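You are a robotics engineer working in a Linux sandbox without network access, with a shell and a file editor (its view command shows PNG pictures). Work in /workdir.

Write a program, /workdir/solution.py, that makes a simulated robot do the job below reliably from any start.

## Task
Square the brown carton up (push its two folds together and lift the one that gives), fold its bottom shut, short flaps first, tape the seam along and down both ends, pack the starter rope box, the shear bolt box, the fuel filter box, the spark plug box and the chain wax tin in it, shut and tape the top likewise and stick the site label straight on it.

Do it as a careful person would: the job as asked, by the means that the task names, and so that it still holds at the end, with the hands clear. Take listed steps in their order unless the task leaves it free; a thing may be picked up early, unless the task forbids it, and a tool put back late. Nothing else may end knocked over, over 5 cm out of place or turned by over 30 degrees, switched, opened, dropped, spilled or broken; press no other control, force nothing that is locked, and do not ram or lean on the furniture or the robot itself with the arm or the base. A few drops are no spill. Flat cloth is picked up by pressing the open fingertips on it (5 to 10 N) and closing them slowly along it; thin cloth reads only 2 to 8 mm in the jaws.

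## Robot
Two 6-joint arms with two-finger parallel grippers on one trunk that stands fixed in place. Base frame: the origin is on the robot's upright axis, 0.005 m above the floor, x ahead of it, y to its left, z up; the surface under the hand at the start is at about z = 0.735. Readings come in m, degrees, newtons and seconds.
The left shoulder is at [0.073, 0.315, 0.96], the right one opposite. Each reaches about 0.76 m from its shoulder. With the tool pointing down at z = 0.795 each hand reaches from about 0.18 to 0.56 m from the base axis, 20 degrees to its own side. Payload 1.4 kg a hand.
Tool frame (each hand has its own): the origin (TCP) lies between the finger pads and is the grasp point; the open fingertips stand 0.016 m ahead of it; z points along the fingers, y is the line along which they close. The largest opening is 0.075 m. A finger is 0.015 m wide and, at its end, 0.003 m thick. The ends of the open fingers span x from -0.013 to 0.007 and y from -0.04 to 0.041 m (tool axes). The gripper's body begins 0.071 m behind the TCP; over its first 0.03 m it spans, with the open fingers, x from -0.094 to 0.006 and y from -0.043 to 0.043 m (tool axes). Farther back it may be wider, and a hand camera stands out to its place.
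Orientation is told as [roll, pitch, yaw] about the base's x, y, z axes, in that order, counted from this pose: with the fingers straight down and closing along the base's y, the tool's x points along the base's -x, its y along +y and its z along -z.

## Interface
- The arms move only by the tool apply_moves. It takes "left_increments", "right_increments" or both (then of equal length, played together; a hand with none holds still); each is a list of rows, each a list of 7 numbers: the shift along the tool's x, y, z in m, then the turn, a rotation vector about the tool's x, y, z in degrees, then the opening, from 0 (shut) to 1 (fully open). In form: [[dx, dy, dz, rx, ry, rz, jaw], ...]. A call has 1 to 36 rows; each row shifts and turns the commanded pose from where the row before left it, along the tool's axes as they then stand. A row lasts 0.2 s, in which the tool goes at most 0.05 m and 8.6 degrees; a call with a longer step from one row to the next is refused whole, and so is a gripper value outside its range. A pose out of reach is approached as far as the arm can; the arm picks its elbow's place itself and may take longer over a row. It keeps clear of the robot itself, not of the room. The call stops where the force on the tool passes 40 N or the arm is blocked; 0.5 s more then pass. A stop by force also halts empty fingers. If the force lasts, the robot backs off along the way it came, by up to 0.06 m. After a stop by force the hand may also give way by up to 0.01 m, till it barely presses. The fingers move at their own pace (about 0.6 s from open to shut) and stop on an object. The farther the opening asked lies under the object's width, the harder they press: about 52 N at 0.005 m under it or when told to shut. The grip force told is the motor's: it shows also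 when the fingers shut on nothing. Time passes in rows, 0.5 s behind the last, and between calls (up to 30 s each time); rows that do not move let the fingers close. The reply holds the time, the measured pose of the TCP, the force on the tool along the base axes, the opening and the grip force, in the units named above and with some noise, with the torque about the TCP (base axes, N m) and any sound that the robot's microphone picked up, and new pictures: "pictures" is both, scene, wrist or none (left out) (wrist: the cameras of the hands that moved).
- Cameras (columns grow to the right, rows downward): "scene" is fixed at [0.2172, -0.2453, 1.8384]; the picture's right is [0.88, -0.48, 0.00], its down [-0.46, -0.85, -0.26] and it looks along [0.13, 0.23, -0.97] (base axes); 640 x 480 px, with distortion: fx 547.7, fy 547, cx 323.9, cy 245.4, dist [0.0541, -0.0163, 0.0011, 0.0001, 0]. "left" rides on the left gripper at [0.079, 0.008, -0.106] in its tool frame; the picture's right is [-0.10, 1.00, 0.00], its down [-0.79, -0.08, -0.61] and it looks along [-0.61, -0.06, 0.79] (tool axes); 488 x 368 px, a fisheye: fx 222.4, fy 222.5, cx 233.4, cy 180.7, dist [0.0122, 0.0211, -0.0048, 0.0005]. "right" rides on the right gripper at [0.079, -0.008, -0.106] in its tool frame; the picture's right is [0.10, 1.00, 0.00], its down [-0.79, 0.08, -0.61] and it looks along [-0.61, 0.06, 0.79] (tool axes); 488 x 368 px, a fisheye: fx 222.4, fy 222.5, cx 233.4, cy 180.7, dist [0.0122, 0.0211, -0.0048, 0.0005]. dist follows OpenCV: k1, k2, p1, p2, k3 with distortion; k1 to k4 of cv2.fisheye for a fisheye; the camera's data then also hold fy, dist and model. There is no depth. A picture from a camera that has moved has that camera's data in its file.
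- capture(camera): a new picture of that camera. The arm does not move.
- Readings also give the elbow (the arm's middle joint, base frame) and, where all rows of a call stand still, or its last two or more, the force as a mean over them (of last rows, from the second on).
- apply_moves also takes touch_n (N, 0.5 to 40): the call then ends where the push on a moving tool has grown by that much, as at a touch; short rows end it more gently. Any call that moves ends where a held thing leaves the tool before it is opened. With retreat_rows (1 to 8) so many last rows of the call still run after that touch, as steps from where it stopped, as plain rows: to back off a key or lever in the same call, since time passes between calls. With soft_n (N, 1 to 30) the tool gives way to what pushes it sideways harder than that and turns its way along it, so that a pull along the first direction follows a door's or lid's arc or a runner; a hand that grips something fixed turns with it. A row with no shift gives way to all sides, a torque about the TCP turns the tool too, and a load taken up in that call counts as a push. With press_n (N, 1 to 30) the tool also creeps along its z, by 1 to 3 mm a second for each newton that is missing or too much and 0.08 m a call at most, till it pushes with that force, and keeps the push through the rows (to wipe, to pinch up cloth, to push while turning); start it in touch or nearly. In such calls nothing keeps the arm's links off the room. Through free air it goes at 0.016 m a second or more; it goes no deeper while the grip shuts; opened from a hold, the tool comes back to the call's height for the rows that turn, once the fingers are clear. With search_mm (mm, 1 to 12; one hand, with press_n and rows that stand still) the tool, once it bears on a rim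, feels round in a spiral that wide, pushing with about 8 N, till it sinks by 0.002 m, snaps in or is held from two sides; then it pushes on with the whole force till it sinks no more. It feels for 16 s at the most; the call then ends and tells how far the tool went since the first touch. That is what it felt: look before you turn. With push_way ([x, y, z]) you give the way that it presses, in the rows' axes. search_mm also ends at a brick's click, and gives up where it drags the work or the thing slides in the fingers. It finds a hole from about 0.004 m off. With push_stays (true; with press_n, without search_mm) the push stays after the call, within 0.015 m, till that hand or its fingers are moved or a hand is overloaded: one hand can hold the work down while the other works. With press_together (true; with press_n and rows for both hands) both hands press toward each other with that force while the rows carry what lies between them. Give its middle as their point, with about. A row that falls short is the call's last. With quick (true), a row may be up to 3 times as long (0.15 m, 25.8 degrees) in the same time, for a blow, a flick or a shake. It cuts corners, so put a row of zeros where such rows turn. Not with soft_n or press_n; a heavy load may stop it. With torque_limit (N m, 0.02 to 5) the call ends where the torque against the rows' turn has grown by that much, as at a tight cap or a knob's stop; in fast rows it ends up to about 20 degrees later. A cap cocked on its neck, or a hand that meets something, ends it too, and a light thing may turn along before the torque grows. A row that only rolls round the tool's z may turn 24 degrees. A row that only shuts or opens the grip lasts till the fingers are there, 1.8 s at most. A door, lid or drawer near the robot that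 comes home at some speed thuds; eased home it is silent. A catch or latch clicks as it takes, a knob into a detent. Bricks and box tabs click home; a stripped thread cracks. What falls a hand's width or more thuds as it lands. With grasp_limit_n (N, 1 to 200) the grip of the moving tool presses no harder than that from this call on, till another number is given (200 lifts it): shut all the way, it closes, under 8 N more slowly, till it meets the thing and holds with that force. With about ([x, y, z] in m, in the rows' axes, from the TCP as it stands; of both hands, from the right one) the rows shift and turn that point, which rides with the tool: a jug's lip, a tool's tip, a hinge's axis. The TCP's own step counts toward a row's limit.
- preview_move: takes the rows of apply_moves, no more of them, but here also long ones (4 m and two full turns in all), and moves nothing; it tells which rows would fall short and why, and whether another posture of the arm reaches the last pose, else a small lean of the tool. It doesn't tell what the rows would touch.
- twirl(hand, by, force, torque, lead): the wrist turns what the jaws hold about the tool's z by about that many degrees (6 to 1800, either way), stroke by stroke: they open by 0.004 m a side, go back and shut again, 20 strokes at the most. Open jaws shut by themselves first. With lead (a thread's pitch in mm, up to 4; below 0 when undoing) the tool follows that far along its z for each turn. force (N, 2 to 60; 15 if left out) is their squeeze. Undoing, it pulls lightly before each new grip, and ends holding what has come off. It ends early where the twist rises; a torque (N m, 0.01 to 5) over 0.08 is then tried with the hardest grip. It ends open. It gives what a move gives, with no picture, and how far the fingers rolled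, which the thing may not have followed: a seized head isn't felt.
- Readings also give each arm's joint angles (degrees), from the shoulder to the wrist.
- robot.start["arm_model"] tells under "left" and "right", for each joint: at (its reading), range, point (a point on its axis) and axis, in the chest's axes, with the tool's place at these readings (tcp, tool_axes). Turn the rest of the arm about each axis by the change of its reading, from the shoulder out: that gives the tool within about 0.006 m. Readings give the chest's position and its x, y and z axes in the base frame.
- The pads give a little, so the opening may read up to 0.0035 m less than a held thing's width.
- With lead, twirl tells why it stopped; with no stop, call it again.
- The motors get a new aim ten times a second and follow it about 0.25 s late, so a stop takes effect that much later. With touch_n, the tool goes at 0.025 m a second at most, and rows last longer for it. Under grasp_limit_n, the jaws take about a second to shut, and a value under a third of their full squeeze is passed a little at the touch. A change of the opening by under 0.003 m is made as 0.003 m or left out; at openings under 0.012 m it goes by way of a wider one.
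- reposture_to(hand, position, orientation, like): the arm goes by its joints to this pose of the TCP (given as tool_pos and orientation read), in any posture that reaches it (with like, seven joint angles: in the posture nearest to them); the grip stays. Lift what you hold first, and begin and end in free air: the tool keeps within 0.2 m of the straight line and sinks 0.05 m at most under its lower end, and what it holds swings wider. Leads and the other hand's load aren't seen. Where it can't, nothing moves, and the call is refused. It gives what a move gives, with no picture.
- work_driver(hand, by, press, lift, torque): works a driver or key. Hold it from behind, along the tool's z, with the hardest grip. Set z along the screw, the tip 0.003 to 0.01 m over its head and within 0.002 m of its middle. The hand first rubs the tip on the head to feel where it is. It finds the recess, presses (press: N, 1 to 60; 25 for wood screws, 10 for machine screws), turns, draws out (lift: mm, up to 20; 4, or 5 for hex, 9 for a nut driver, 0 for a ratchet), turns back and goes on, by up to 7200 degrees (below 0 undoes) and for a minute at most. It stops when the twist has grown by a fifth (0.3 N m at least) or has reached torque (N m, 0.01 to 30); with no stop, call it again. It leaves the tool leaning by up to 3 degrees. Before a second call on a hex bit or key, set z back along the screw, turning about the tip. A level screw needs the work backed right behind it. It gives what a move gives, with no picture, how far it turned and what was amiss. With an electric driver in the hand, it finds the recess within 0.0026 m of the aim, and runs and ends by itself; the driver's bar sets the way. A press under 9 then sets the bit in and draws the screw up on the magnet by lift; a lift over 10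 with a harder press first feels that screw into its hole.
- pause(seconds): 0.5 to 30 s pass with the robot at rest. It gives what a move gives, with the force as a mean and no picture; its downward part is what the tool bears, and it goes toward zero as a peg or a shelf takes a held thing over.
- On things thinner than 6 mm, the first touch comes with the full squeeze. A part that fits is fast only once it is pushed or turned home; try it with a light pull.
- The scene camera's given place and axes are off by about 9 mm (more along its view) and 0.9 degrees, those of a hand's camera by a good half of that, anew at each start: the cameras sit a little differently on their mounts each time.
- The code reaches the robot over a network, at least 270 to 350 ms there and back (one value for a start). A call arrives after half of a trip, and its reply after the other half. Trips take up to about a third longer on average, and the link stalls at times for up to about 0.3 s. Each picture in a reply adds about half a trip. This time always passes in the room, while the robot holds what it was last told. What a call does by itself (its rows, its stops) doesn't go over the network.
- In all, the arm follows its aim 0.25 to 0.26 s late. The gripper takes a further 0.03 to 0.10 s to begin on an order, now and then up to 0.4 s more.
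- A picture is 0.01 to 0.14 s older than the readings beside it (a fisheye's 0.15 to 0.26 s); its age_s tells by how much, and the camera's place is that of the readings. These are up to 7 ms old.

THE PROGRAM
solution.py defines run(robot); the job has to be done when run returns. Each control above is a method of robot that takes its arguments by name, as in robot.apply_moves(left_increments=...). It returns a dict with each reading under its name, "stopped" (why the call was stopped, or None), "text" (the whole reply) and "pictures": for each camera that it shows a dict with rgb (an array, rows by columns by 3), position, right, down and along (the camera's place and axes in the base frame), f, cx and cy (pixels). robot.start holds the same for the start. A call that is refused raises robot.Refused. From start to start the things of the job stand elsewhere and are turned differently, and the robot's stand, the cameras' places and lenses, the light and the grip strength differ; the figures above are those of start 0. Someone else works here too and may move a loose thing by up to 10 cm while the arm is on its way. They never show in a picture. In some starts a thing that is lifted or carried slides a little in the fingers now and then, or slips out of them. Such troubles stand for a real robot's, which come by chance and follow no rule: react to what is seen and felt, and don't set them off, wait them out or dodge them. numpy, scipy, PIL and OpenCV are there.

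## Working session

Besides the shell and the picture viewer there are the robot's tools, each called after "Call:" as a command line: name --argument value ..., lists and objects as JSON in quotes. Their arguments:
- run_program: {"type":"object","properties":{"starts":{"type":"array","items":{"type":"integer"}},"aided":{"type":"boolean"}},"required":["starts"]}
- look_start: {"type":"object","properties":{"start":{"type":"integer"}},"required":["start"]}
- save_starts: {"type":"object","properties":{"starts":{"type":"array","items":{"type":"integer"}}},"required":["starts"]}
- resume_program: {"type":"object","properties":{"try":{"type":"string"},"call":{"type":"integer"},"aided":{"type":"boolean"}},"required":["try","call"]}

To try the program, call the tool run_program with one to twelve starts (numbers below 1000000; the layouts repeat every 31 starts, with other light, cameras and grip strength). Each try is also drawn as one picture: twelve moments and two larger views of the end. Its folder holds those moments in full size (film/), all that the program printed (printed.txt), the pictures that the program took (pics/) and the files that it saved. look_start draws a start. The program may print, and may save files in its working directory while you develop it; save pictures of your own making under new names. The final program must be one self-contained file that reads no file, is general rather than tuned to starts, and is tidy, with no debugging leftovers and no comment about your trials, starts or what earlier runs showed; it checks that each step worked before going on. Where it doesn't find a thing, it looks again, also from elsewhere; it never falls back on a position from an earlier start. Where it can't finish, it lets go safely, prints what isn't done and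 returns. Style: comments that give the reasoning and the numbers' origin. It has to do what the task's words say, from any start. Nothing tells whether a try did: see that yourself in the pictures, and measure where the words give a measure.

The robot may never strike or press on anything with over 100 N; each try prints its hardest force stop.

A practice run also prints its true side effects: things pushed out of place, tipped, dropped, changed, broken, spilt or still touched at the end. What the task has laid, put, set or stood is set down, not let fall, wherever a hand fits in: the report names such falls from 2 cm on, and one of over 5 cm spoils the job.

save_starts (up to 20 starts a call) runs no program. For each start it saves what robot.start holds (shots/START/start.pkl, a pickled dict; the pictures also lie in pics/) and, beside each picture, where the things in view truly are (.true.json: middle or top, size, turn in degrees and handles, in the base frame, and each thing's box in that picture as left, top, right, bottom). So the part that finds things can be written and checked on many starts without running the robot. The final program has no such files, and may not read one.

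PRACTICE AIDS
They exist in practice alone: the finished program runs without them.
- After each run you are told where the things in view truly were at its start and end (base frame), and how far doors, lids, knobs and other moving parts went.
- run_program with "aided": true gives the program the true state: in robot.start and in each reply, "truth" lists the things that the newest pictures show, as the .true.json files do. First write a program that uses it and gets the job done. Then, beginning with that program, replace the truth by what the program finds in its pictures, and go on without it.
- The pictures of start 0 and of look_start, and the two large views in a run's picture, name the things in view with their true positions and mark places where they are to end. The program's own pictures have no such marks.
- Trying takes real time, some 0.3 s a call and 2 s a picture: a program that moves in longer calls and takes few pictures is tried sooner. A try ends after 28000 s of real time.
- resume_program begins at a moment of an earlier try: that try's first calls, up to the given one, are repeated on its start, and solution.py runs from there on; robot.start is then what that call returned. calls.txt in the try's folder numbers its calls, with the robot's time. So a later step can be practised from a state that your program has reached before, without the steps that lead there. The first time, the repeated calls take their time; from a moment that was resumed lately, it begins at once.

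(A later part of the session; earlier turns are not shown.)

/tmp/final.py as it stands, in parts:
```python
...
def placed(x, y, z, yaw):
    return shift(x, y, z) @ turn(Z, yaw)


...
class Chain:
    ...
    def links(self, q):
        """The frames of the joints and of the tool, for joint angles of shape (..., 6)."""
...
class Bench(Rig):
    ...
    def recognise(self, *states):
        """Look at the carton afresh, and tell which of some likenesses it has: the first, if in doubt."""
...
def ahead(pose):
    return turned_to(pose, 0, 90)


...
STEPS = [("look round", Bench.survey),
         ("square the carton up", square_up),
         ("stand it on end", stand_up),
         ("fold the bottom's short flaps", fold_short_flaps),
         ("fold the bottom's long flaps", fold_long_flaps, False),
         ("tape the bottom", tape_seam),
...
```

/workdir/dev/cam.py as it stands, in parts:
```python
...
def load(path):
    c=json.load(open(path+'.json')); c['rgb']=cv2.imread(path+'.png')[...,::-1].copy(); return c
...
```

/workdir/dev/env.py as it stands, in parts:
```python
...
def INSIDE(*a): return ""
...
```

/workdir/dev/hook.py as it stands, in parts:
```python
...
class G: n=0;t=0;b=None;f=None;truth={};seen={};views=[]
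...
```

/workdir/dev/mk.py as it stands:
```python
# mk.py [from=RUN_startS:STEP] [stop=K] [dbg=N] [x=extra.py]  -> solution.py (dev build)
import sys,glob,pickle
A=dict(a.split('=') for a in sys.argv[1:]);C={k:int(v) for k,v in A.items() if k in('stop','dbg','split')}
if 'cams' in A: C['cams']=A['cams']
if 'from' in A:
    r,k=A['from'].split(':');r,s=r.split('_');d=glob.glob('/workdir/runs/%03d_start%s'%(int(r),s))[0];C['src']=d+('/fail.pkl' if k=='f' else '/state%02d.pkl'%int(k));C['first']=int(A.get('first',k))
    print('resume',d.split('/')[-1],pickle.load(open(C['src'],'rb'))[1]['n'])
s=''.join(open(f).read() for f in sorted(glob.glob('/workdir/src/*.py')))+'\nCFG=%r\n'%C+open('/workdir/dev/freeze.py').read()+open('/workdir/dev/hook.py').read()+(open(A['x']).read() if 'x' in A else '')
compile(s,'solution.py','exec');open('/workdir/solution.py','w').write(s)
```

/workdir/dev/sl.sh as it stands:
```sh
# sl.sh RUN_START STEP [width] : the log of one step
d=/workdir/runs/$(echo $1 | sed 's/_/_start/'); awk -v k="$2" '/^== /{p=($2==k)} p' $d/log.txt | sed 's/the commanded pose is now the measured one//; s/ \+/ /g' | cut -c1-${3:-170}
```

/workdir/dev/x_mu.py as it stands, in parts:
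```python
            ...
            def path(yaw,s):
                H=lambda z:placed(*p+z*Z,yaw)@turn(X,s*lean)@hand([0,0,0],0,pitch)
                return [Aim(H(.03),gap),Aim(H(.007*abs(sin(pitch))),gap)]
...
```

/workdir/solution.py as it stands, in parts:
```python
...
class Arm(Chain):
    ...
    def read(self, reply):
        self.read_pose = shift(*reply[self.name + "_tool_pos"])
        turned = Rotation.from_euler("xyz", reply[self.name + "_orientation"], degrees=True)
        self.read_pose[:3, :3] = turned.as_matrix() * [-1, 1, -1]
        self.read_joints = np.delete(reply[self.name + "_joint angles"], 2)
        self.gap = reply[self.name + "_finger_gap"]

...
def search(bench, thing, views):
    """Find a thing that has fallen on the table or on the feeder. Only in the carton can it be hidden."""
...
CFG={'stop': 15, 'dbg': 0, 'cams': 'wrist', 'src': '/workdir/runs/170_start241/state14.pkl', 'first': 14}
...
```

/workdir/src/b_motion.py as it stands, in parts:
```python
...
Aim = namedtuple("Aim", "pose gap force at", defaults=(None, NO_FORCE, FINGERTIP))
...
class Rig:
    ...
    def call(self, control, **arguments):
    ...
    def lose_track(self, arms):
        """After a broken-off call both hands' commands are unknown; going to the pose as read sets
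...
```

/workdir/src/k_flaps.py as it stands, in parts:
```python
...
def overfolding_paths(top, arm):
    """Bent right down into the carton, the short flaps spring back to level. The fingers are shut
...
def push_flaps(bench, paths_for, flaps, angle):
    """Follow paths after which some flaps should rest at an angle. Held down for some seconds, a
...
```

View /workdir/v/a.png

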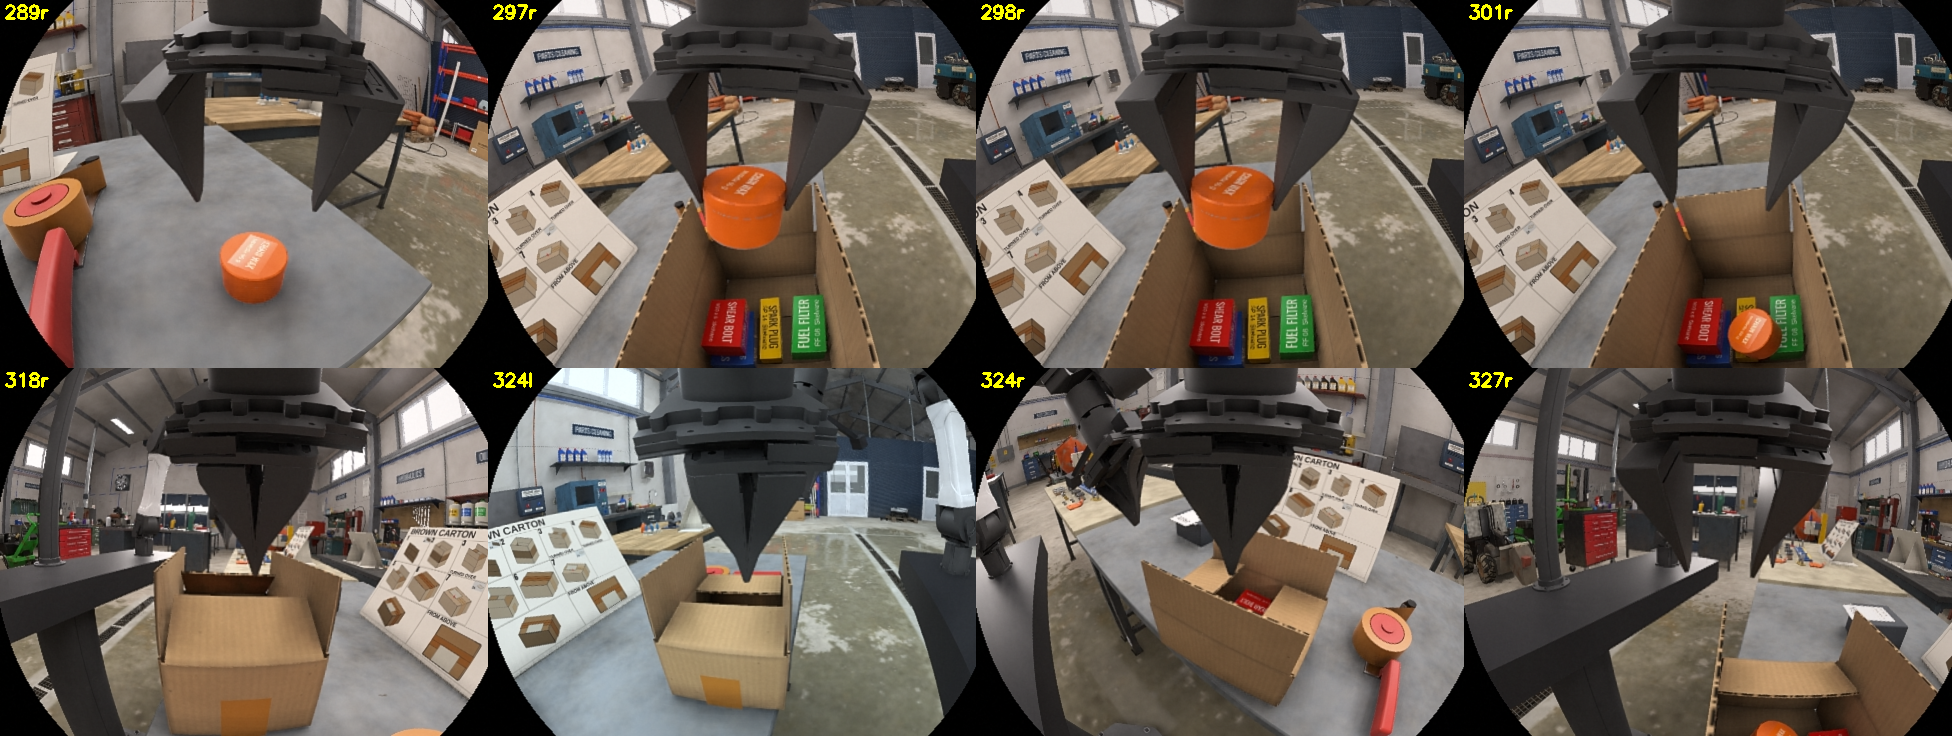

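```bash
cd /workdir && cat > /tmp/st.py <<'E'
import glob,re,numpy as np
R=[]
for f in sorted(glob.glob('/workdir/runs/1[4-7]*/log.txt')):
    s=open(f).read()
    m=re.search(r'== 12 .*?== 13(.*?)== 14(.*?)== (15|END)',s,re.S)
    if not m: continue
    w=re.findall(r'wax\[\s*(-?\d+)\s+(-?\d+)\s+(-?\d+)\]',m.group(0))
    fo=[l for l in m.group(1).splitlines() if 'folded' in l]
    e=re.findall(r'e\[\s*(-?\d+)\s+(-?\d+)\s+(-?\d+)\]',fo[-1])
    rest=m.group(1).split(fo[-1])[-1]+m.group(2)
    g=lambda k,t:int((re.findall(k+r'=(-?\d+)',t) or [-1])[0])
    R.append((f.split('/')[-2],w[-1] if w else None,[int(x[2]) for x in e],g('ltf',fo[-1]),g('rtf',fo[-1]),g('ltf',rest),g('rtf',rest),len(fo)))
print(len(R))
a=np.array([[int(x) for x in r[1]] for r in R if r[1]]);print(a.mean(0),a.std(0),np.percentile(a[:,0],[0,5,25,50,75,95,100]))
z=np.array([r[2] for r in R]);print(np.percentile(z,[0,25,50,75,90,95,99,100],axis=0).T)
rest=np.array([x for r in R for x in r[5:7] if x>0]);print(np.percentile(rest,[0,1,5,25,50,75,100]))
for r in R:
    if r[1] and abs(int(r[1][0]))>10 or max(r[2])>9 or 0<min(x for x in r[5:7]+(99,) if x>0)<88: print(r)
E
python3 /tmp/st.py; cat dev/peek_only.py; cp dev/peek_only.py solution.py
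```

```text
115
[  0.66956522 -15.06956522  53.12173913] [5.0038624  3.84192375 2.78863478] [-10.  -6.  -2.   0.   2.  10.  19.]
[[-9.   -4.   -3.   -2.   -1.    0.    1.86  2.  ]
 [-7.   -3.   -2.   -1.    0.    0.    1.86  7.  ]]
[ 79.    89.29  91.    93.    95.    96.   100.  ]
('145_start119', ('19', '-18', '50'), [-6, 0], 158, 165, 94, 100, 4)
('149_start150', ('17', '-9', '48'), [0, 0], 157, 157, 92, 93, 3)
('151_start163', ('1', '-15', '46'), [-1, 7], 134, 158, 79, 94, 3)
('152_start181', ('17', '-19', '50'), [-3, 1], 153, 161, 90, 96, 3)
('158_start212', ('18', '-18', '50'), [-1, 1], 155, 161, 92, 98, 4)
def run(robot):
    s=robot.start
    print({k:v for k,v in s.items() if k in('t','stopped','right_tool_pos','right_orientation','right_finger_gap','left_tool_pos','left_finger_gap','heard')})
    for c in ('left','right','scene'):
        r=robot.capture(camera=c)
    print({k:v for k,v in robot.pause(seconds=.5).items() if k in('right_tool_pos','right_finger_gap')})
```

Call:
resume_program --try "169_start241" --call 272 --aided true

```text
start 241: the program ran to its end; ended at 900 s after 4 calls; force stops 0; side effects: sp carton left top is still touched; sp carton right top is still touched; picture: runs/172_start241/film.png
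truly, at the start (base frame, m): starter rope box middle [0.526, 0.468, 0.761], turned 4.0 degrees; brown carton inside top [0.492, 0.072, 0.827], turned -80.0 degrees; shear bolt box middle [0.417, 0.456, 0.764], turned -79.0 degrees; fuel filter box middle [0.527, 0.23, 0.768], turned 7.0 degrees; spark plug box middle [0.387, 0.22, 0.762], turned -153.0 degrees; chain wax tin middle [0.555, -0.491, 0.766], turned 137.0 degrees; site label middle [0.601, 0.31, 0.824], turned -80.0 degrees; brown carton left bottom flap middle [0.446, 0.099, 0.757], turned to 0.0 degrees (shut 90.0, open 0.0); brown carton back bottom flap middle [0.474, -0.083, 0.76], turned to 0.0 degrees (shut 90.0, open 0.0); brown carton front bottom flap middle [0.448, 0.064, 0.751], turned to 0.0 degrees (shut 90.0, open 0.0); brown carton right bottom flap middle [0.484, -0.117, 0.753], turned to -0.0 degrees (shut 90.0, open 0.0); brown carton left wall middle [0.529, 0.114, 0.757], turned to 2.0 degrees (shut 90.0, open 0.0); brown carton back wall middle [0.562, -0.068, 0.76], turned to 178.0 degrees (shut 90.0, open 0.0); brown carton right wall middle [0.568, -0.103, 0.753], turned to 2.0 degrees (shut 90.0, open 0.0); label feeder middle [0.627, 0.314, 0.786], turned -80.0 degrees; brown carton left top flap middle [0.613, 0.129, 0.757], turned to 0.0 degrees (shut 90.0, open 0.0)
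truly, at the end (base frame, m): brown carton middle [0.388, -0.09, 0.801], turned 110.0 degrees; starter rope box middle [0.503, -0.047, 0.767], turned -67.0 degrees; shear bolt box middle [0.511, -0.054, 0.793], turned 110.0 degrees; fuel filter box middle [0.413, -0.089, 0.774], turned -74.0 degrees; spark plug box middle [0.463, -0.076, 0.768], turned 110.0 degrees; chain wax tin middle [0.443, -0.059, 0.804], turned 76.0 degrees; site label middle [0.601, 0.31, 0.824], turned -80.0 degrees; brown carton right top flap middle [0.429, 0.02, 0.815], turned to 150.2 degrees (shut 90.0, open 0.0); brown carton left top flap middle [0.494, -0.155, 0.814], turned to 151.8 degrees (shut 90.0, open 0.0); brown carton left wall middle [0.499, -0.172, 0.801], turned to 92.3 degrees (shut 90.0, open 0.0); brown carton right wall middle [0.424, 0.039, 0.801], turned to 92.3 degrees (shut 90.0, open 0.0); brown carton right bottom flap middle [0.435, 0.002, 0.754], turned to 89.8 degrees (shut 90.0, open 0.0); brown carton left bottom flap middle [0.488, -0.136, 0.754], turned to 89.8 degrees (shut 90.0, open 0.0); brown carton front bottom flap middle [0.424, -0.077, 0.751], turned to 90.1 degrees (shut 90.0, open 0.0); brown carton back wall middle [0.535, -0.044, 0.801], turned to 87.7 degrees (shut 90.0, open 0.0); brown carton back bottom flap middle [0.499, -0.057, 0.751], turned to 90.1 degrees (shut 90.0, open 0.0)
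truly, parts that move: brown carton left bottom flap turns from 90 (shut) to 0 (open) degrees: 0 at the start, 0 to 161 on the way, 89.8 at the end; brown carton back bottom flap turns from 90 (shut) to 0 (open) degrees: 0 at the start, -5.1 to 90.5 on the way, 90.1 at the end; brown carton front bottom flap turns from 90 (shut) to 0 (open) degrees: 0 at the start, -1.5 to 90.5 on the way, 90.1 at the end; brown carton right bottom flap turns from 90 (shut) to 0 (open) degrees: -0 at the start, -0 to 157.1 on the way, 89.8 at the end; brown carton left wall turns from 90 (shut) to 0 (open) degrees: 2 at the start, 2 to 135 on the way, 92.3 at the end; brown carton back wall turns from 90 (shut) to 0 (open) degrees: 178 at the start, 45 to 178 on the way, 87.7 at the end; brown carton right wall turns from 90 (shut) to 0 (open) degrees: 2 at the start, 2 to 135 on the way, 92.3 at the end; brown carton left top flap turns from 90 (shut) to 0 (open) degrees: 0 at the start, 0 to 151.8 on the way, 151.8 at the end
{'stopped': None, 't': 897.2, 'left_tool_pos': [0.4437, -0.0035, 0.8453], 'left_finger_gap': 0.0, 'right_tool_pos': [0.4846, -0.1509, 0.8261], 'right_orientation': [-0.5, -13.8, 89.7], 'right_finger_gap': 0.0}
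{'right_tool_pos': [0.4845, -0.151, 0.8261], 'right_finger_gap': 0.0}
```

Call:
resume_program --try "169_start241" --call 273 --aided true

```text
start 241: the program ran to its end; ended at 905 s after 4 calls; force stops 0; side effects: none; picture: runs/173_start241/film.png
truly, at the start (base frame, m): starter rope box middle [0.526, 0.468, 0.761], turned 4.0 degrees; brown carton inside top [0.492, 0.072, 0.827], turned -80.0 degrees; shear bolt box middle [0.417, 0.456, 0.764], turned -79.0 degrees; fuel filter box middle [0.527, 0.23, 0.768], turned 7.0 degrees; spark plug box middle [0.387, 0.22, 0.762], turned -153.0 degrees; chain wax tin middle [0.555, -0.491, 0.766], turned 137.0 degrees; site label middle [0.601, 0.31, 0.824], turned -80.0 degrees; brown carton left bottom flap middle [0.446, 0.099, 0.757], turned to 0.0 degrees (shut 90.0, open 0.0); brown carton back bottom flap middle [0.474, -0.083, 0.76], turned to 0.0 degrees (shut 90.0, open 0.0); brown carton front bottom flap middle [0.448, 0.064, 0.751], turned to 0.0 degrees (shut 90.0, open 0.0); brown carton right bottom flap middle [0.484, -0.117, 0.753], turned to -0.0 degrees (shut 90.0, open 0.0); brown carton left wall middle [0.529, 0.114, 0.757], turned to 2.0 degrees (shut 90.0, open 0.0); brown carton back wall middle [0.562, -0.068, 0.76], turned to 178.0 degrees (shut 90.0, open 0.0); brown carton right wall middle [0.568, -0.103, 0.753], turned to 2.0 degrees (shut 90.0, open 0.0); label feeder middle [0.627, 0.314, 0.786], turned -80.0 degrees; brown carton left top flap middle [0.613, 0.129, 0.757], turned to 0.0 degrees (shut 90.0, open 0.0)
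truly, at the end (base frame, m): brown carton middle [0.388, -0.09, 0.801], turned 110.0 degrees; shear bolt box middle [0.511, -0.054, 0.793], turned 110.0 degrees; chain wax tin middle [0.443, -0.059, 0.804], turned 76.0 degrees; site label middle [0.601, 0.31, 0.824], turned -80.0 degrees; brown carton right top flap middle [0.435, 0.003, 0.856], turned to 77.5 degrees (shut 90.0, open 0.0); brown carton left top flap middle [0.488, -0.136, 0.848], turned to 90.3 degrees (shut 90.0, open 0.0); brown carton right wall middle [0.424, 0.039, 0.801], turned to 92.3 degrees (shut 90.0, open 0.0); brown carton left wall middle [0.499, -0.172, 0.801], turned to 92.3 degrees (shut 90.0, open 0.0); brown carton front top flap middle [0.389, -0.09, 0.89], turned to 0.7 degrees (shut 90.0, open 0.0); brown carton back top flap middle [0.535, -0.043, 0.89], turned to -1.0 degrees (shut 90.0, open 0.0); brown carton right bottom flap middle [0.435, 0.002, 0.754], turned to 89.8 degrees (shut 90.0, open 0.0); brown carton back wall middle [0.535, -0.044, 0.801], turned to 87.7 degrees (shut 90.0, open 0.0); red tape gun middle [0.621, -0.28, 0.778], turned 17.0 degrees; label feeder middle [0.627, 0.314, 0.786], turned -80.0 degrees
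truly, parts that move: brown carton left bottom flap turns from 90 (shut) to 0 (open) degrees: 0 at the start, 0 to 89.8 on the way, 89.8 at the end; brown carton back bottom flap turns from 90 (shut) to 0 (open) degrees: 0 at the start, 0 to 0 on the way, 0 at the end; brown carton front bottom flap turns from 90 (shut) to 0 (open) degrees: 0 at the start, 0 to 90.1 on the way, 90.1 at the end; brown carton right bottom flap turns from 90 (shut) to 0 (open) degrees: -0 at the start, -0 to 89.8 on the way, 89.8 at the end; brown carton left wall turns from 90 (shut) to 0 (open) degrees: 2 at the start, 2 to 92.3 on the way, 92.3 at the end; brown carton back wall turns from 90 (shut) to 0 (open) degrees: 178 at the start, 87.7 to 178 on the way, 87.7 at the end; brown carton right wall turns from 90 (shut) to 0 (open) degrees: 2 at the start, 2 to 92.3 on the way, 92.3 at the end; brown carton left top flap turns from 90 (shut) to 0 (open) degrees: 0 at the start, 0 to 151.7 on the way, 90.3 at the end
{'stopped': None, 't': 901.9, 'left_tool_pos': [0.4154, 0.0666, 0.9478], 'left_finger_gap': 0.0, 'right_tool_pos': [0.4957, -0.2041, 0.9436], 'right_orientation': [3.4, -44.6, 88.7], 'right_finger_gap': 0.0}
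{'right_tool_pos': [0.4958, -0.2042, 0.9436], 'right_finger_gap': 0.0}
```

```bash
cd /workdir && cat > /tmp/x.py <<'E'
_first=[1]
def f2(b):
    _first.pop(); b.call('pause',seconds=.5)
    for a in b.arms: a.aim=Aim(a.links(a.read_joints)[-1],a.gap)
    b.lose_track(b.arms)
    b.carton.pose=placed(.4615,-.0665,0,110);b.carton.flaps[[1,3]]=50
    b.recognise(b.carton)
    CFG['split']=1;CFG['dbg']=1
    try: push_flaps(b, lambda arm: overfolding_paths(ahead(b.carton.top), arm), [1,3], 92)
    except Failed as e: print('FAILED',e)
STEPS[14]=("long",f2)
_T=TRUE
def TRUE(): return ' '.join(w for w in _T().split() if 'tf=' in w)+INSIDE(G.b).split('wax')[-1][:14]
E
python3 dev/mk.py from=170_241:14 stop=15 dbg=0 cams=both x=/tmp/x.py
```

```text
resume 170_start241 270
```

Call:
resume_program --try "169_start241" --call 268 --aided true

```text
start 241: the program ran to its end; ended at 947 s after 39 calls; force stops 0; side effects: none; picture: runs/174_start241/film.png
truly, at the start (base frame, m): starter rope box middle [0.526, 0.468, 0.761], turned 4.0 degrees; brown carton inside top [0.492, 0.072, 0.827], turned -80.0 degrees; shear bolt box middle [0.417, 0.456, 0.764], turned -79.0 degrees; fuel filter box middle [0.527, 0.23, 0.768], turned 7.0 degrees; spark plug box middle [0.387, 0.22, 0.762], turned -153.0 degrees; chain wax tin middle [0.555, -0.491, 0.766], turned 137.0 degrees; site label middle [0.601, 0.31, 0.824], turned -80.0 degrees; brown carton left bottom flap middle [0.446, 0.099, 0.757], turned to 0.0 degrees (shut 90.0, open 0.0); brown carton back bottom flap middle [0.474, -0.083, 0.76], turned to 0.0 degrees (shut 90.0, open 0.0); brown carton front bottom flap middle [0.448, 0.064, 0.751], turned to 0.0 degrees (shut 90.0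, open 0.0); brown carton right bottom flap middle [0.484, -0.117, 0.753], turned to -0.0 degrees (shut 90.0, open 0.0); brown carton left wall middle [0.529, 0.114, 0.757], turned to 2.0 degrees (shut 90.0, open 0.0); brown carton back wall middle [0.562, -0.068, 0.76], turned to 178.0 degrees (shut 90.0, open 0.0); brown carton right wall middle [0.568, -0.103, 0.753], turned to 2.0 degrees (shut 90.0, open 0.0); label feeder middle [0.627, 0.314, 0.786], turned -80.0 degrees; brown carton left top flap middle [0.613, 0.129, 0.757], turned to 0.0 degrees (shut 90.0, open 0.0)
truly, at the end (base frame, m): brown carton middle [0.388, -0.09, 0.801], turned 110.0 degrees; shear bolt box middle [0.511, -0.054, 0.793], turned 110.0 degrees; chain wax tin middle [0.443, -0.059, 0.804], turned 75.0 degrees; site label middle [0.601, 0.31, 0.824], turned -80.0 degrees; brown carton front top flap middle [0.389, -0.09, 0.89], turned to 0.7 degrees (shut 90.0, open 0.0); brown carton right top flap middle [0.435, 0.002, 0.852], turned to 83.4 degrees (shut 90.0, open 0.0); brown carton right wall middle [0.424, 0.039, 0.801], turned to 92.3 degrees (shut 90.0, open 0.0); brown carton left top flap middle [0.488, -0.136, 0.846], turned to 92.8 degrees (shut 90.0, open 0.0); brown carton back top flap middle [0.535, -0.043, 0.89], turned to -0.9 degrees (shut 90.0, open 0.0); brown carton right bottom flap middle [0.435, 0.002, 0.754], turned to 89.7 degrees (shut 90.0, open 0.0); brown carton left wall middle [0.499, -0.172, 0.801], turned to 92.3 degrees (shut 90.0, open 0.0); brown carton back wall middle [0.535, -0.044, 0.801], turned to 87.7 degrees (shut 90.0, open 0.0); red tape gun middle [0.621, -0.28, 0.778], turned 17.0 degrees; label feeder middle [0.627, 0.314, 0.786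], turned -80.0 degrees
truly, parts that move: brown carton left bottom flap turns from 90 (shut) to 0 (open) degrees: 0 at the start, 0 to 161 on the way, 89.7 at the end; brown carton back bottom flap turns from 90 (shut) to 0 (open) degrees: 0 at the start, -5.1 to 90.5 on the way, 90.1 at the end; brown carton front bottom flap turns from 90 (shut) to 0 (open) degrees: 0 at the start, -1.5 to 90.5 on the way, 90.2 at the end; brown carton right bottom flap turns from 90 (shut) to 0 (open) degrees: -0 at the start, -0 to 157.1 on the way, 89.7 at the end; brown carton left wall turns from 90 (shut) to 0 (open) degrees: 2 at the start, 2 to 135 on the way, 92.3 at the end; brown carton back wall turns from 90 (shut) to 0 (open) degrees: 178 at the start, 45 to 178 on the way, 87.7 at the end; brown carton right wall turns from 90 (shut) to 0 (open) degrees: 2 at the start, 2 to 135 on the way, 92.3 at the end; brown carton left top flap turns from 90 (shut) to 0 (open) degrees: 0 at the start, 0 to 154.6 on the way, 92.8 at the end
```

```bash
cd /workdir && cut -c1-170 runs/174_start241/log.txt
```

```text
== 14 long #270 t=0 cpu=1
  became 0.8224
  fit #275 carton  [ 0.456 -0.065] [110  88   2  50   2  59] m0.81 1328 d[0 0 0] ltf=55 rtf=51[-13 -16  52] 
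  fit #277 carton  [ 0.456 -0.067] [110  87   0  54   3  59] m0.79 1273 d[ 0 -2  0] ltf=55 rtf=51[-13 -16  52] 
  > 1/9 #279 t=895 |l e[-2  3 -3] 0d F[-2  1  0] g0 |r e[-1  0  2] 0d F[-4  1 -1] g0 ltf=55 rtf=51[-13 -16  52] 
  > 2/9 #281 t=899 |l e[1 0 1] 0d F[-2  1  1] g0 |r e[-1  0 -2] 1d F[5 0 0] g0 ltf=55 rtf=51[-13 -16  52] 
  > 3/9 #283 t=901 |l e[-3  1 -4] 1d F[-3  2  1] g0 |r e[ -6   2 -10] 2d F[3 0 2] g0 ltf=61 rtf=52[-13 -16  52] 
  > 4/9 #285 t=904 |l e[-3  0 -8] 1d F[-2  1  2] g0 |r e[ -5   1 -11] 1d F[ 1 -1  4] g0 ltf=76 rtf=71[-13 -16  52] 
  > 5/9 #287 t=907 |l e[-4  1 -6] 1d F[-3  1  2] g0 |r e[-4 -2 -9] 1d F[-2 -1  3] g0 ltf=87 rtf=84[-13 -16  52] 
  > 6/9 #289 t=910 |l e[-3  3 -3] 1d F[-2  2  3] g0 |r e[-4 -3 -6] 1d F[1 1 4] g0 ltf=99 rtf=96[-13 -16  52] 
  > 7/9 #291 t=912 |l e[0 2 4] 0d F[-2  0  4] g0 |r e[ 1 -6 -2] 1d F[-3  0  2] g0 ltf=116 rtf=109[-13 -15  52] 
  > 8/9 #293 t=915 |l e[ 5 -6 18] 2d F[-2 -1  7] g0 |r e[ 3 -4  0] 1d F[-4  2  2] g0 ltf=137 rtf=109[-12 -15  52] 
  > 9/9 #295 t=923 |l e[-3  0  5] 1d F[ 1 -2  3] g0 |r e[ 2 -6  2] 1d F[-4  1  1] g0 ltf=154 rtf=146[-10 -15  52] 
  folded |l e[-3  0  5] 1d F[ 1 -2  3] g0 |r e[ 2 -6  2] 1d F[-4  1  1] g0 ltf=154 rtf=146[-10 -15  52] 
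  > 1/6 #297 t=926 |l e[ 0 -3  0] 1d F[ 3 -2  2] g0 |r e[0 0 0] 0d F[4 2 0] g0 ltf=133 rtf=129[-10 -15  52] 
  > 2/6 #299 t=928 |l e[ 2 -4  0] 0d F[ 3 -3  0] g0 |r e[-1 -1  0] 1d F[3 1 0] g0 ltf=113 rtf=110[-10 -15  52] 
  > 3/6 #301 t=931 |l e[ 0 -2 -1] 0d F[ 2 -3  0] g0 |r e[-3 -2 -5] 1d F[1 1 0] g0 ltf=98 rtf=94[-10 -15  52] 
  > 4/6 #303 t=934 |l e[ 0  0 -2] 0d F[ 2 -2  0] g0 |r e[-2 -2 -2] 0d F[ 0  1 -2] g0 ltf=92 rtf=83[-10 -15  52] 
  > 5/6 #305 t=938 |l e[-1  1 -2] 1d F[ 2 -2  0] g0 |r e[-1  0 -1] 0d F[-4  1  0] g0 ltf=92 rtf=83[-10 -15  52] 
  > 6/6 #307 t=941 |l e[-2  0 -2] 0d F[ 2 -1  1] g0 |r e[-2  0  0] 0d F[-5  0 -1] g0 ltf=92 rtf=83[-10 -15  52] 
  fit #309 carton  [ 0.456 -0.064] [110  87   0  96   3  93] m0.76 1449 d[0 3 0] ltf=92 rtf=83[-10 -15  52] 
== END #309 t=947
```

```bash
cd /workdir && for f in runs/1[3-6]*/log.txt; do awk -v f=$f '/^== /{s=$2} /FAILED.*(flap still|did not give|free way)/{print f,s,$0}' $f; done | cut -c1-110; sh dev/sl.sh 151_163 14 | cut -c1-170 | tail -9; sed -n '/^class Carton/,$p' src/f_things.py | sed -n 1,200p | grep -n -A14 "def blocks\|def boxes"
```

```text
runs/130_start33/log.txt 2   FAILED #45 the left arm finds no free way
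runs/137_start64/log.txt 2   FAILED #48 the left arm finds no free way
runs/137_start67/log.txt 2   FAILED #50 the left arm finds no free way
runs/137_start72/log.txt 3   FAILED #78 a flap still stands
runs/145_start119/log.txt 13   FAILED #246 a flap did not give
runs/145_start121/log.txt 2   FAILED #55 the right arm finds no free way
runs/145_start121/log.txt 2   FAILED #59 the right arm finds no free way
runs/145_start121/log.txt 2   FAILED #63 the right arm finds no free way
runs/145_start126/log.txt 2   FAILED #44 the left arm finds no free way
runs/147_start138/log.txt 2   FAILED #51 the left arm finds no free way
runs/151_start169/log.txt 2   FAILED #55 the left arm finds no free way
runs/158_start212/log.txt 13   FAILED #255 a flap did not give
runs/158_start214/log.txt 6   FAILED #139 the right arm finds no free way
runs/158_start221/log.txt 15   FAILED #284 the right arm finds no free way
runs/158_start221/log.txt 15   FAILED #286 the right arm finds no free way
runs/164_start223/log.txt 13   FAILED #279 a flap still stands
 spot [ 0.43 -0.044] 27 0.009758 here
 fit #269 carton [ 0.427 -0.045] [-153 89 8 95 -1 115] m0.73 876 d[-3 -1 0] bbf=90 fbf=90 lbf=89 ltf=79 lw=90 rtf=94 brown=[0.402, 0.023] 28
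 folded |l e[-1 -3 -4] 0d F[ 2 -2 9] g35 |r e[ 2 -1 1] 0d F[ 0 1 -1] g49 bbf=90 fbf=90 ftf=90 lbf=89 ltf=90 lw=91 rtf=94 brown=[0.404, 0.024] 28
 fit #274 carton [ 0.432 -0.045] [-152 88 58 95 2 116] m0.77 1337 d[5 0 1] fbf=90 ftf=51 lbf=89 ltf=85 lw=91 rtf=94 brown=[0.404, 0.024] 28
 stands -0.8739617
 fit #276 carton [ 0.429 -0.044] [-153 88 55 95 7 117] m0.73 833 d[-3 1 -1] fbf=90 ftf=51 lbf=89 ltf=85 lw=91 rbf=89 rtf=94 brown=[0.404, 0.024] 28
 folded |l e[-1 0 0] 1d F[0 0 2] g75 |r e[ 0 -4 -4] 1d F[ 0 1 10] g35 bbf=90 btf=90 fbf=90 ftf=51 lbf=89 ltf=90 lw=91 rtf=94 brown=[0.404, 0.024] 28
 fit #281 carton [ 0.432 -0.046] [-152 88 60 95 56 117] m0.82 1323 d[ 3 -2 1] bbf=90 btf=52 fbf=90 ftf=51 lbf=89 ltf=88 lw=91 rtf=94 brown=[0.404, 0.024] 28
 stands -0.5610597
63:    def boxes(self):
64-        return [np.c_[self.faces.min((0, 1)), self.faces.max((0, 1))].ravel()]
65-
66-    @property
67-    def body(self):
68-        """The frame in its middle."""
69-        return resting(self.pose, self.tilt, carton_faces(self.corner, self.flaps))
70-
71-    @property
72-    def top(self):
73-        """The frame between the hinges of the standing carton's upper long flaps."""
74-        return self.body @ shift(z=HEIGHT / 2)
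75-
76:    def blocks(self):
77-        if self.pose is None:
78-            return []
79-        return [block(-length / 2, length / 2, -CARD, 0, 0, depth, self.body @ pose)
80-                for pose, length, depth in carton_panels(self.corner, self.flaps)]
81-
82-    def fit_at(self, views, x, y, yaw):
83-        def model(v):
84-            return {"card": apply(placed(v[0], v[1], 0, v[2]),
85-                                  self.shape(v[3], np.r_[v[4:], self.flaps[4:]]))}
86-        # Shut flaps hold the walls square; the farther a flap was bent, the less sure is its angle.
87-        doubt = [0.03, 0.03, 10, 10 if self.flaps.max() < 80 else 0.5,
88-                 *np.where(self.taped, 0.01, 2 + self.flaps[:4] / 10)]
89-        return fit(views, model, [x, y, yaw, self.corner, *self.flaps[:4]], doubt, FROM_AFAR, self.screens())
90-
```

```bash
cd /workdir && for r in 145_119 149_150 152_181 158_212; do sh dev/sl.sh $r 12 | grep -v "^==" | cut -c1-75 | grep -v "carton\|rope\|spot"; echo; done; sed -n '/^class Good/,/^class /p' src/f_things.py; sed -n '/    def grasps/,/    def [a-z_]*(/p;/    def as_load/,/^$/p' src/f_things.py
```

```text
 fit #216 chain wax tin [ 0.596 -0.566] [0] m1.00 311 d[2 0 0] 
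 take chain wax tin |r e[-4 -1 0] 1d F[-3 0 1] g53
 gauge #224 chain wax tin [ 2.202 -0.203 3.1 ] 0.7762 214.9 False
 down |r e[-2 0 5] 0d F[3 1 6] g53

 fit #244 chain wax tin NO [ 0.595 -0.566] [0] m0.00 321 d[0 0 0] 
 fit #244 chain wax tin NO [ 0.595 -0.566] [0] m0.00 321 d[0 0 0] 
 fit #244 chain wax tin [ 0.538 -0.592] [0] m1.00 264 d[-57 -26 0] 
 FAILED #244 the chain wax tin is not where the hands expect it
 fit #248 chain wax tin [ 0.542 -0.589] [0] m1.00 324 d[4 2 0] 
 take chain wax tin |r e[-6 0 -2] 1d F[-2 2 2] g52
 !! #254 {'stopped': 'stopped in row 8 (right hand): the held thing left th
 FAILED #256 a move ended early (stopped in row 8 (right hand): the held th
 fit #259 chain wax tin NO [ 0.605 -0.44 ] [-18] m0.00 207 d[0 0 0] 
 fit #259 chain wax tin [ 0.592 -0.491] [0] m1.00 355 d[-14 -51 18] 
 fit #261 chain wax tin [ 0.599 -0.486] [0] m1.00 292 d[8 5 0] 
 take chain wax tin |r e[ 1 0 -2] 0d F[-3 0 0] g53
 gauge #269 chain wax tin [ 2.081 -3.038 2.49 ] 0.9876 215.7 False
 down |r e[-2 0 0] 0d F[1 0 4] g53

 fit #223 chain wax tin [ 0.6 -0.562] [0] m1.00 319 d[5 4 0] 
 take chain wax tin |r e[-1 0 -2] 0d F[-1 1 1] g52
 gauge #231 chain wax tin [ 2.102 -0.864 2.254] 0.6536 197 False
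 down |r e[-1 0 4] 0d F[-3 -3 6] g52

 fit #225 chain wax tin [ 0.594 -0.566] [0] m1.00 336 d[1 0 0] 
 take chain wax tin |r e[ 0 5 -1] 0d F[0 0 1] g52
 gauge #233 chain wax tin [2.048 0.29 2.335] 0.5338 197.9 False
 down |r e[-1 0 5] 0d F[2 2 5] g52

class Good(Thing):
    """One of the things to pack; its frame is in the middle of its foot."""

    grip = 12  # newtons; a light box is spoilt by a hard grip
    pitches = -2, -5, 1, 5, 12, -12, 24, 36, 48

    def __init__(self, name, colour, size):
        self.size = length, width, height = size
        self.width, self.round = width, length == width
        box = (-length / 2, length / 2, -width / 2, width / 2, 0, height)
        outline = circle(0, 0, length / 2) if self.round else rectangle(*box[:4])
        super().__init__(name, colour, prism(outline, 0, height), [box],
                         [0] if self.round else range(0, 180, 30), weight=0.7, centre=height / 2 * Z)

    def facing(self, tool):
        apart = wrap(yaw_of(tool @ turn(Z, 90)) - 90 - yaw_of(self.pose))
        return self.pose @ turn(Z, apart if self.round else 180 * (abs(apart) > 90))

    def grasp(self, pitch=-3, lean=0):
        """Across its width, half way down. Held off its middle, it would swivel between the pads."""
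        return hand([0.012 * sin(pitch), 0, self.size[2] / 2 + 0.002], 0, pitch, lean)

    def grasps(self):
        outward = np.degrees(np.arctan2(*(self.pose - self.arm.shoulder)[1::-1, 3]))
        yaws = outward + np.arange(-75, 76, 25) if self.round else yaw_of(self.pose) + np.array([0, 180])
        gap = min(self.width + 0.022, OPENING)
        for yaw, pitch, lean in itertools.product(yaws, self.pitches, (0, -8, 8, -16, 16)):
            rise = gap / 2 * abs(sin(lean))  # of one open finger, while the other sinks as much
            pose = placed(*self.pose[:2, 3], self.floor - rise, yaw) @ self.grasp(pitch, lean)
            if 4 * rise < self.size[2] + 0.004:
                yield (abs(pitch) / 6000 + abs(lean) / 2000 + abs(wrap(yaw - outward)) / 1e5,
                       [Aim(shift(z=height) @ pose, gap) for height in (0.06, 0.03, 0)])

    def drawing_paths(self):
        """Two slanting fingers reach 12 mm down behind its far edge and draw it along."""
        for yaw, pitch, far, aside in itertools.product(range(0, 360, 30 if self.round else 90),
                                                        (30, 40, 46, 51, 56), (0.08, 0.05), (0, 0.25, -0.25)):
            deep, wide = np.roll(self.size[:2], yaw // 90)
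            yield pitch / 1e4 + (0.08 - far) / 10 + abs(aside) / 100, [
                touching(self.pose @ turn(Z, yaw), [deep / 2 + out - way, aside * way, self.size[2] + up],
                         hand(0 * Z, 0, pitch), [0.006, 0, TIP - 0.012 / cos(pitch)], gap=wide / 2)
                for out, up, way in ((0.008, 0.05, 0), (0.008, 0, 0), (0, 0, far / 2), (0, 0, far), (0.008, 0.05, far))]


class Carton(Thing):
    def as_load(self, tool, pose=None):
        """What a tool will carry that grasps the thing where it lies, or holds it at a pose."""
        seat = inv(tool) @ (self.facing(tool) if pose is None else pose)
        blocks = [block(*box, seat) for box in self.boxes]
        return Load(self, self.weight, apply(seat, self.centre), seat, blocks, balls_on(blocks))

    def grasps(self):
        for pitch in self.pitches:
            yield (34 - pitch) / 3000, [Aim(shift(z=height) @ self.pose @ self.grasp(pitch), 0.05)
                                        for height in (0.08, 0)]

    def drooping(self, load):
    def grasps(self):
        outward = np.degrees(np.arctan2(*(self.pose - self.arm.shoulder)[1::-1, 3]))
        yaws = outward + np.arange(-75, 76, 25) if self.round else yaw_of(self.pose) + np.array([0, 180])
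        gap = min(self.width + 0.022, OPENING)
        for yaw, pitch, lean in itertools.product(yaws, self.pitches, (0, -8, 8, -16, 16)):
            rise = gap / 2 * abs(sin(lean))  # of one open finger, while the other sinks as much
            pose = placed(*self.pose[:2, 3], self.floor - rise, yaw) @ self.grasp(pitch, lean)
            if 4 * rise < self.size[2] + 0.004:
                yield (abs(pitch) / 6000 + abs(lean) / 2000 + abs(wrap(yaw - outward)) / 1e5,
                       [Aim(shift(z=height) @ pose, gap) for height in (0.06, 0.03, 0)])

    def drawing_paths(self):
```

```bash
cd /workdir && cat > /tmp/st2.py <<'E'
import glob,re,numpy as np,pickle,os,collections
R=collections.defaultdict(list)
for f in sorted(glob.glob('/workdir/runs/1[4-7]*/log.txt')):
    s=open(f).read();d=os.path.dirname(f)
    for k,nm in zip(range(8,13),('rope','bolt','filter','plug','wax')):
        m=re.search(r'== %d (.*?)== %d'%(k,k+1),s,re.S)
        if not m: continue
        w=re.findall(nm+r'\[\s*(-?\d+)\s+(-?\d+)\s+(-?\d+)\]',m.group(0));g=re.findall(r'gauge #(\d+)',m.group(0))
        if not w or not g: continue
        p=glob.glob(d+'/views/%03d_[lr]*.pkl'%int(g[-1]))
        if not p: continue
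        v=pickle.load(open(p[0],'rb'));an=v['arm']
        seat=v['loads'][an][2]
        pitch=np.degrees(np.arcsin(-seat[0,2]));fw=-np.sign(v['pose'][1,2])
        R[nm=='wax',int(round(pitch/6)*6)].append((int(fw*int(w[-1][0])),int(fw)))
for k in sorted(R):
    for fw in(-1,1):
        x=[a for a,b in R[k] if b==fw]
        if x: print(k,fw,len(x),'%.1f +- %.1f'%(np.mean(x),np.std(x)),sorted(x) if len(x)<15 else (min(x),max(x)))
E
python3 /tmp/st2.py;  sh dev/sl.sh 170_241 12 | cut -c1-175; grep -n -A8 "^def hand" src/*.py | cut -c1-170
```

```text
(False, -12) -1 1 0.0 +- 0.0 [0]
(False, -6) 1 3 3.3 +- 1.2 [2, 3, 5]
(False, 0) -1 23 0.5 +- 3.6 (-9, 5)
(False, 0) 1 400 6.0 +- 5.4 (-6, 25)
(False, 6) 1 15 5.3 +- 4.7 (-4, 11)
(False, 12) 1 15 6.7 +- 7.2 (-7, 19)
(False, 24) 1 4 -2.5 +- 3.8 [-6, -4, -4, 4]
(False, 36) -1 1 -14.0 +- 0.0 [-14]
(False, 36) 1 5 -7.4 +- 1.9 [-9, -9, -8, -7, -4]
(True, 0) -1 87 1.0 +- 3.4 (-5, 11)
(True, 0) 1 2 2.5 +- 0.5 [2, 3]
(True, 6) -1 3 0.7 +- 0.9 [0, 0, 2]
(True, 12) -1 3 1.0 +- 1.4 [0, 0, 3]
(True, 12) 1 2 0.0 +- 3.0 [-3, 3]
(True, 24) -1 12 -5.8 +- 5.5 [-17, -10, -10, -10, -9, -7, -4, -3, -1, -1, 0, 3]
(True, 36) -1 8 -10.2 +- 6.7 [-19, -18, -17, -10, -10, -3, -3, -2]
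== 12 pack the chain wax tin #228 t=749 cpu=88
 spot [ 0.46 -0.075] -72 0.015 
 fit #231 carton [0.454 0.073] [-101 89 1 5 0 8] m0.81 771 d[ 0 -1 1] fbf=90 lw=91 brown=[0.385, 0.091] 77
 > astride #232 t=759 |l e[ 0 0 -1] 0d F[0 1 1] g40 |r e[-1 0 -1] 0d F[-2 2 -2] g39 fbf=90 lw=91 rbf=92 brown=[0.385, 0.091] 77
 > pinched #234 t=763 |l e[ 0 0 -4] 1d F[1 0 1] g2 |r e[-1 0 -1] 0d F[-1 1 -1] g39 fbf=90 lw=91 rbf=92 brown=[0.384, 0.091] 78
 fit #236 carton [ 0.458 -0.068] [-70 89 2 5 0 6] m0.78 1176 d[-4 8 1] fbf=90 lw=91 brown=[0.388, -0.09] 110
 spot [ 0.458 -0.068] -70 0.015 here
 fit #238 chain wax tin [ 0.552 -0.488] [0] m1.00 282 d[0 0 0] 
 take chain wax tin |r e[-3 1 -2] 0d F[-1 1 1] g53
 fit #245 carton [ 0.455 -0.064] [-71 90 2 5 1 6] m0.90 692 d[-2 3 0] lw=91 rbf=92 brown=[0.388, -0.09] 110
 gauge #246 chain wax tin [-0.394 -0.296 2.919] 0.9527 180.7 False
 down |r e[-2 0 4] 0d F[3 1 6] g53
rope[ 8 48 15] y0 t3; bolt[ 3 51 41] y0 t3; filter[ 5 -55 23] y-2 t90; plug[12 -3 16] y0 t3; wax[ 10 -19 55] y-12 t23; 0.7733027
src/a_geometry.py:179:def hand(point, yaw=0.0, pitch=0.0, lean=0.0):
src/a_geometry.py-180-    """The tool pose with the fingertips at a point. From straight down, the fingers are swung to
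src/a_geometry.py-181-    the left by lean, forward by pitch, and the whole is turned about the upright by yaw."""
src/a_geometry.py-182-    return placed(*point, yaw) @ turn(Y, -pitch) @ turn(X, lean) @ turn(Y, 180) @ shift(z=-TIP)
```

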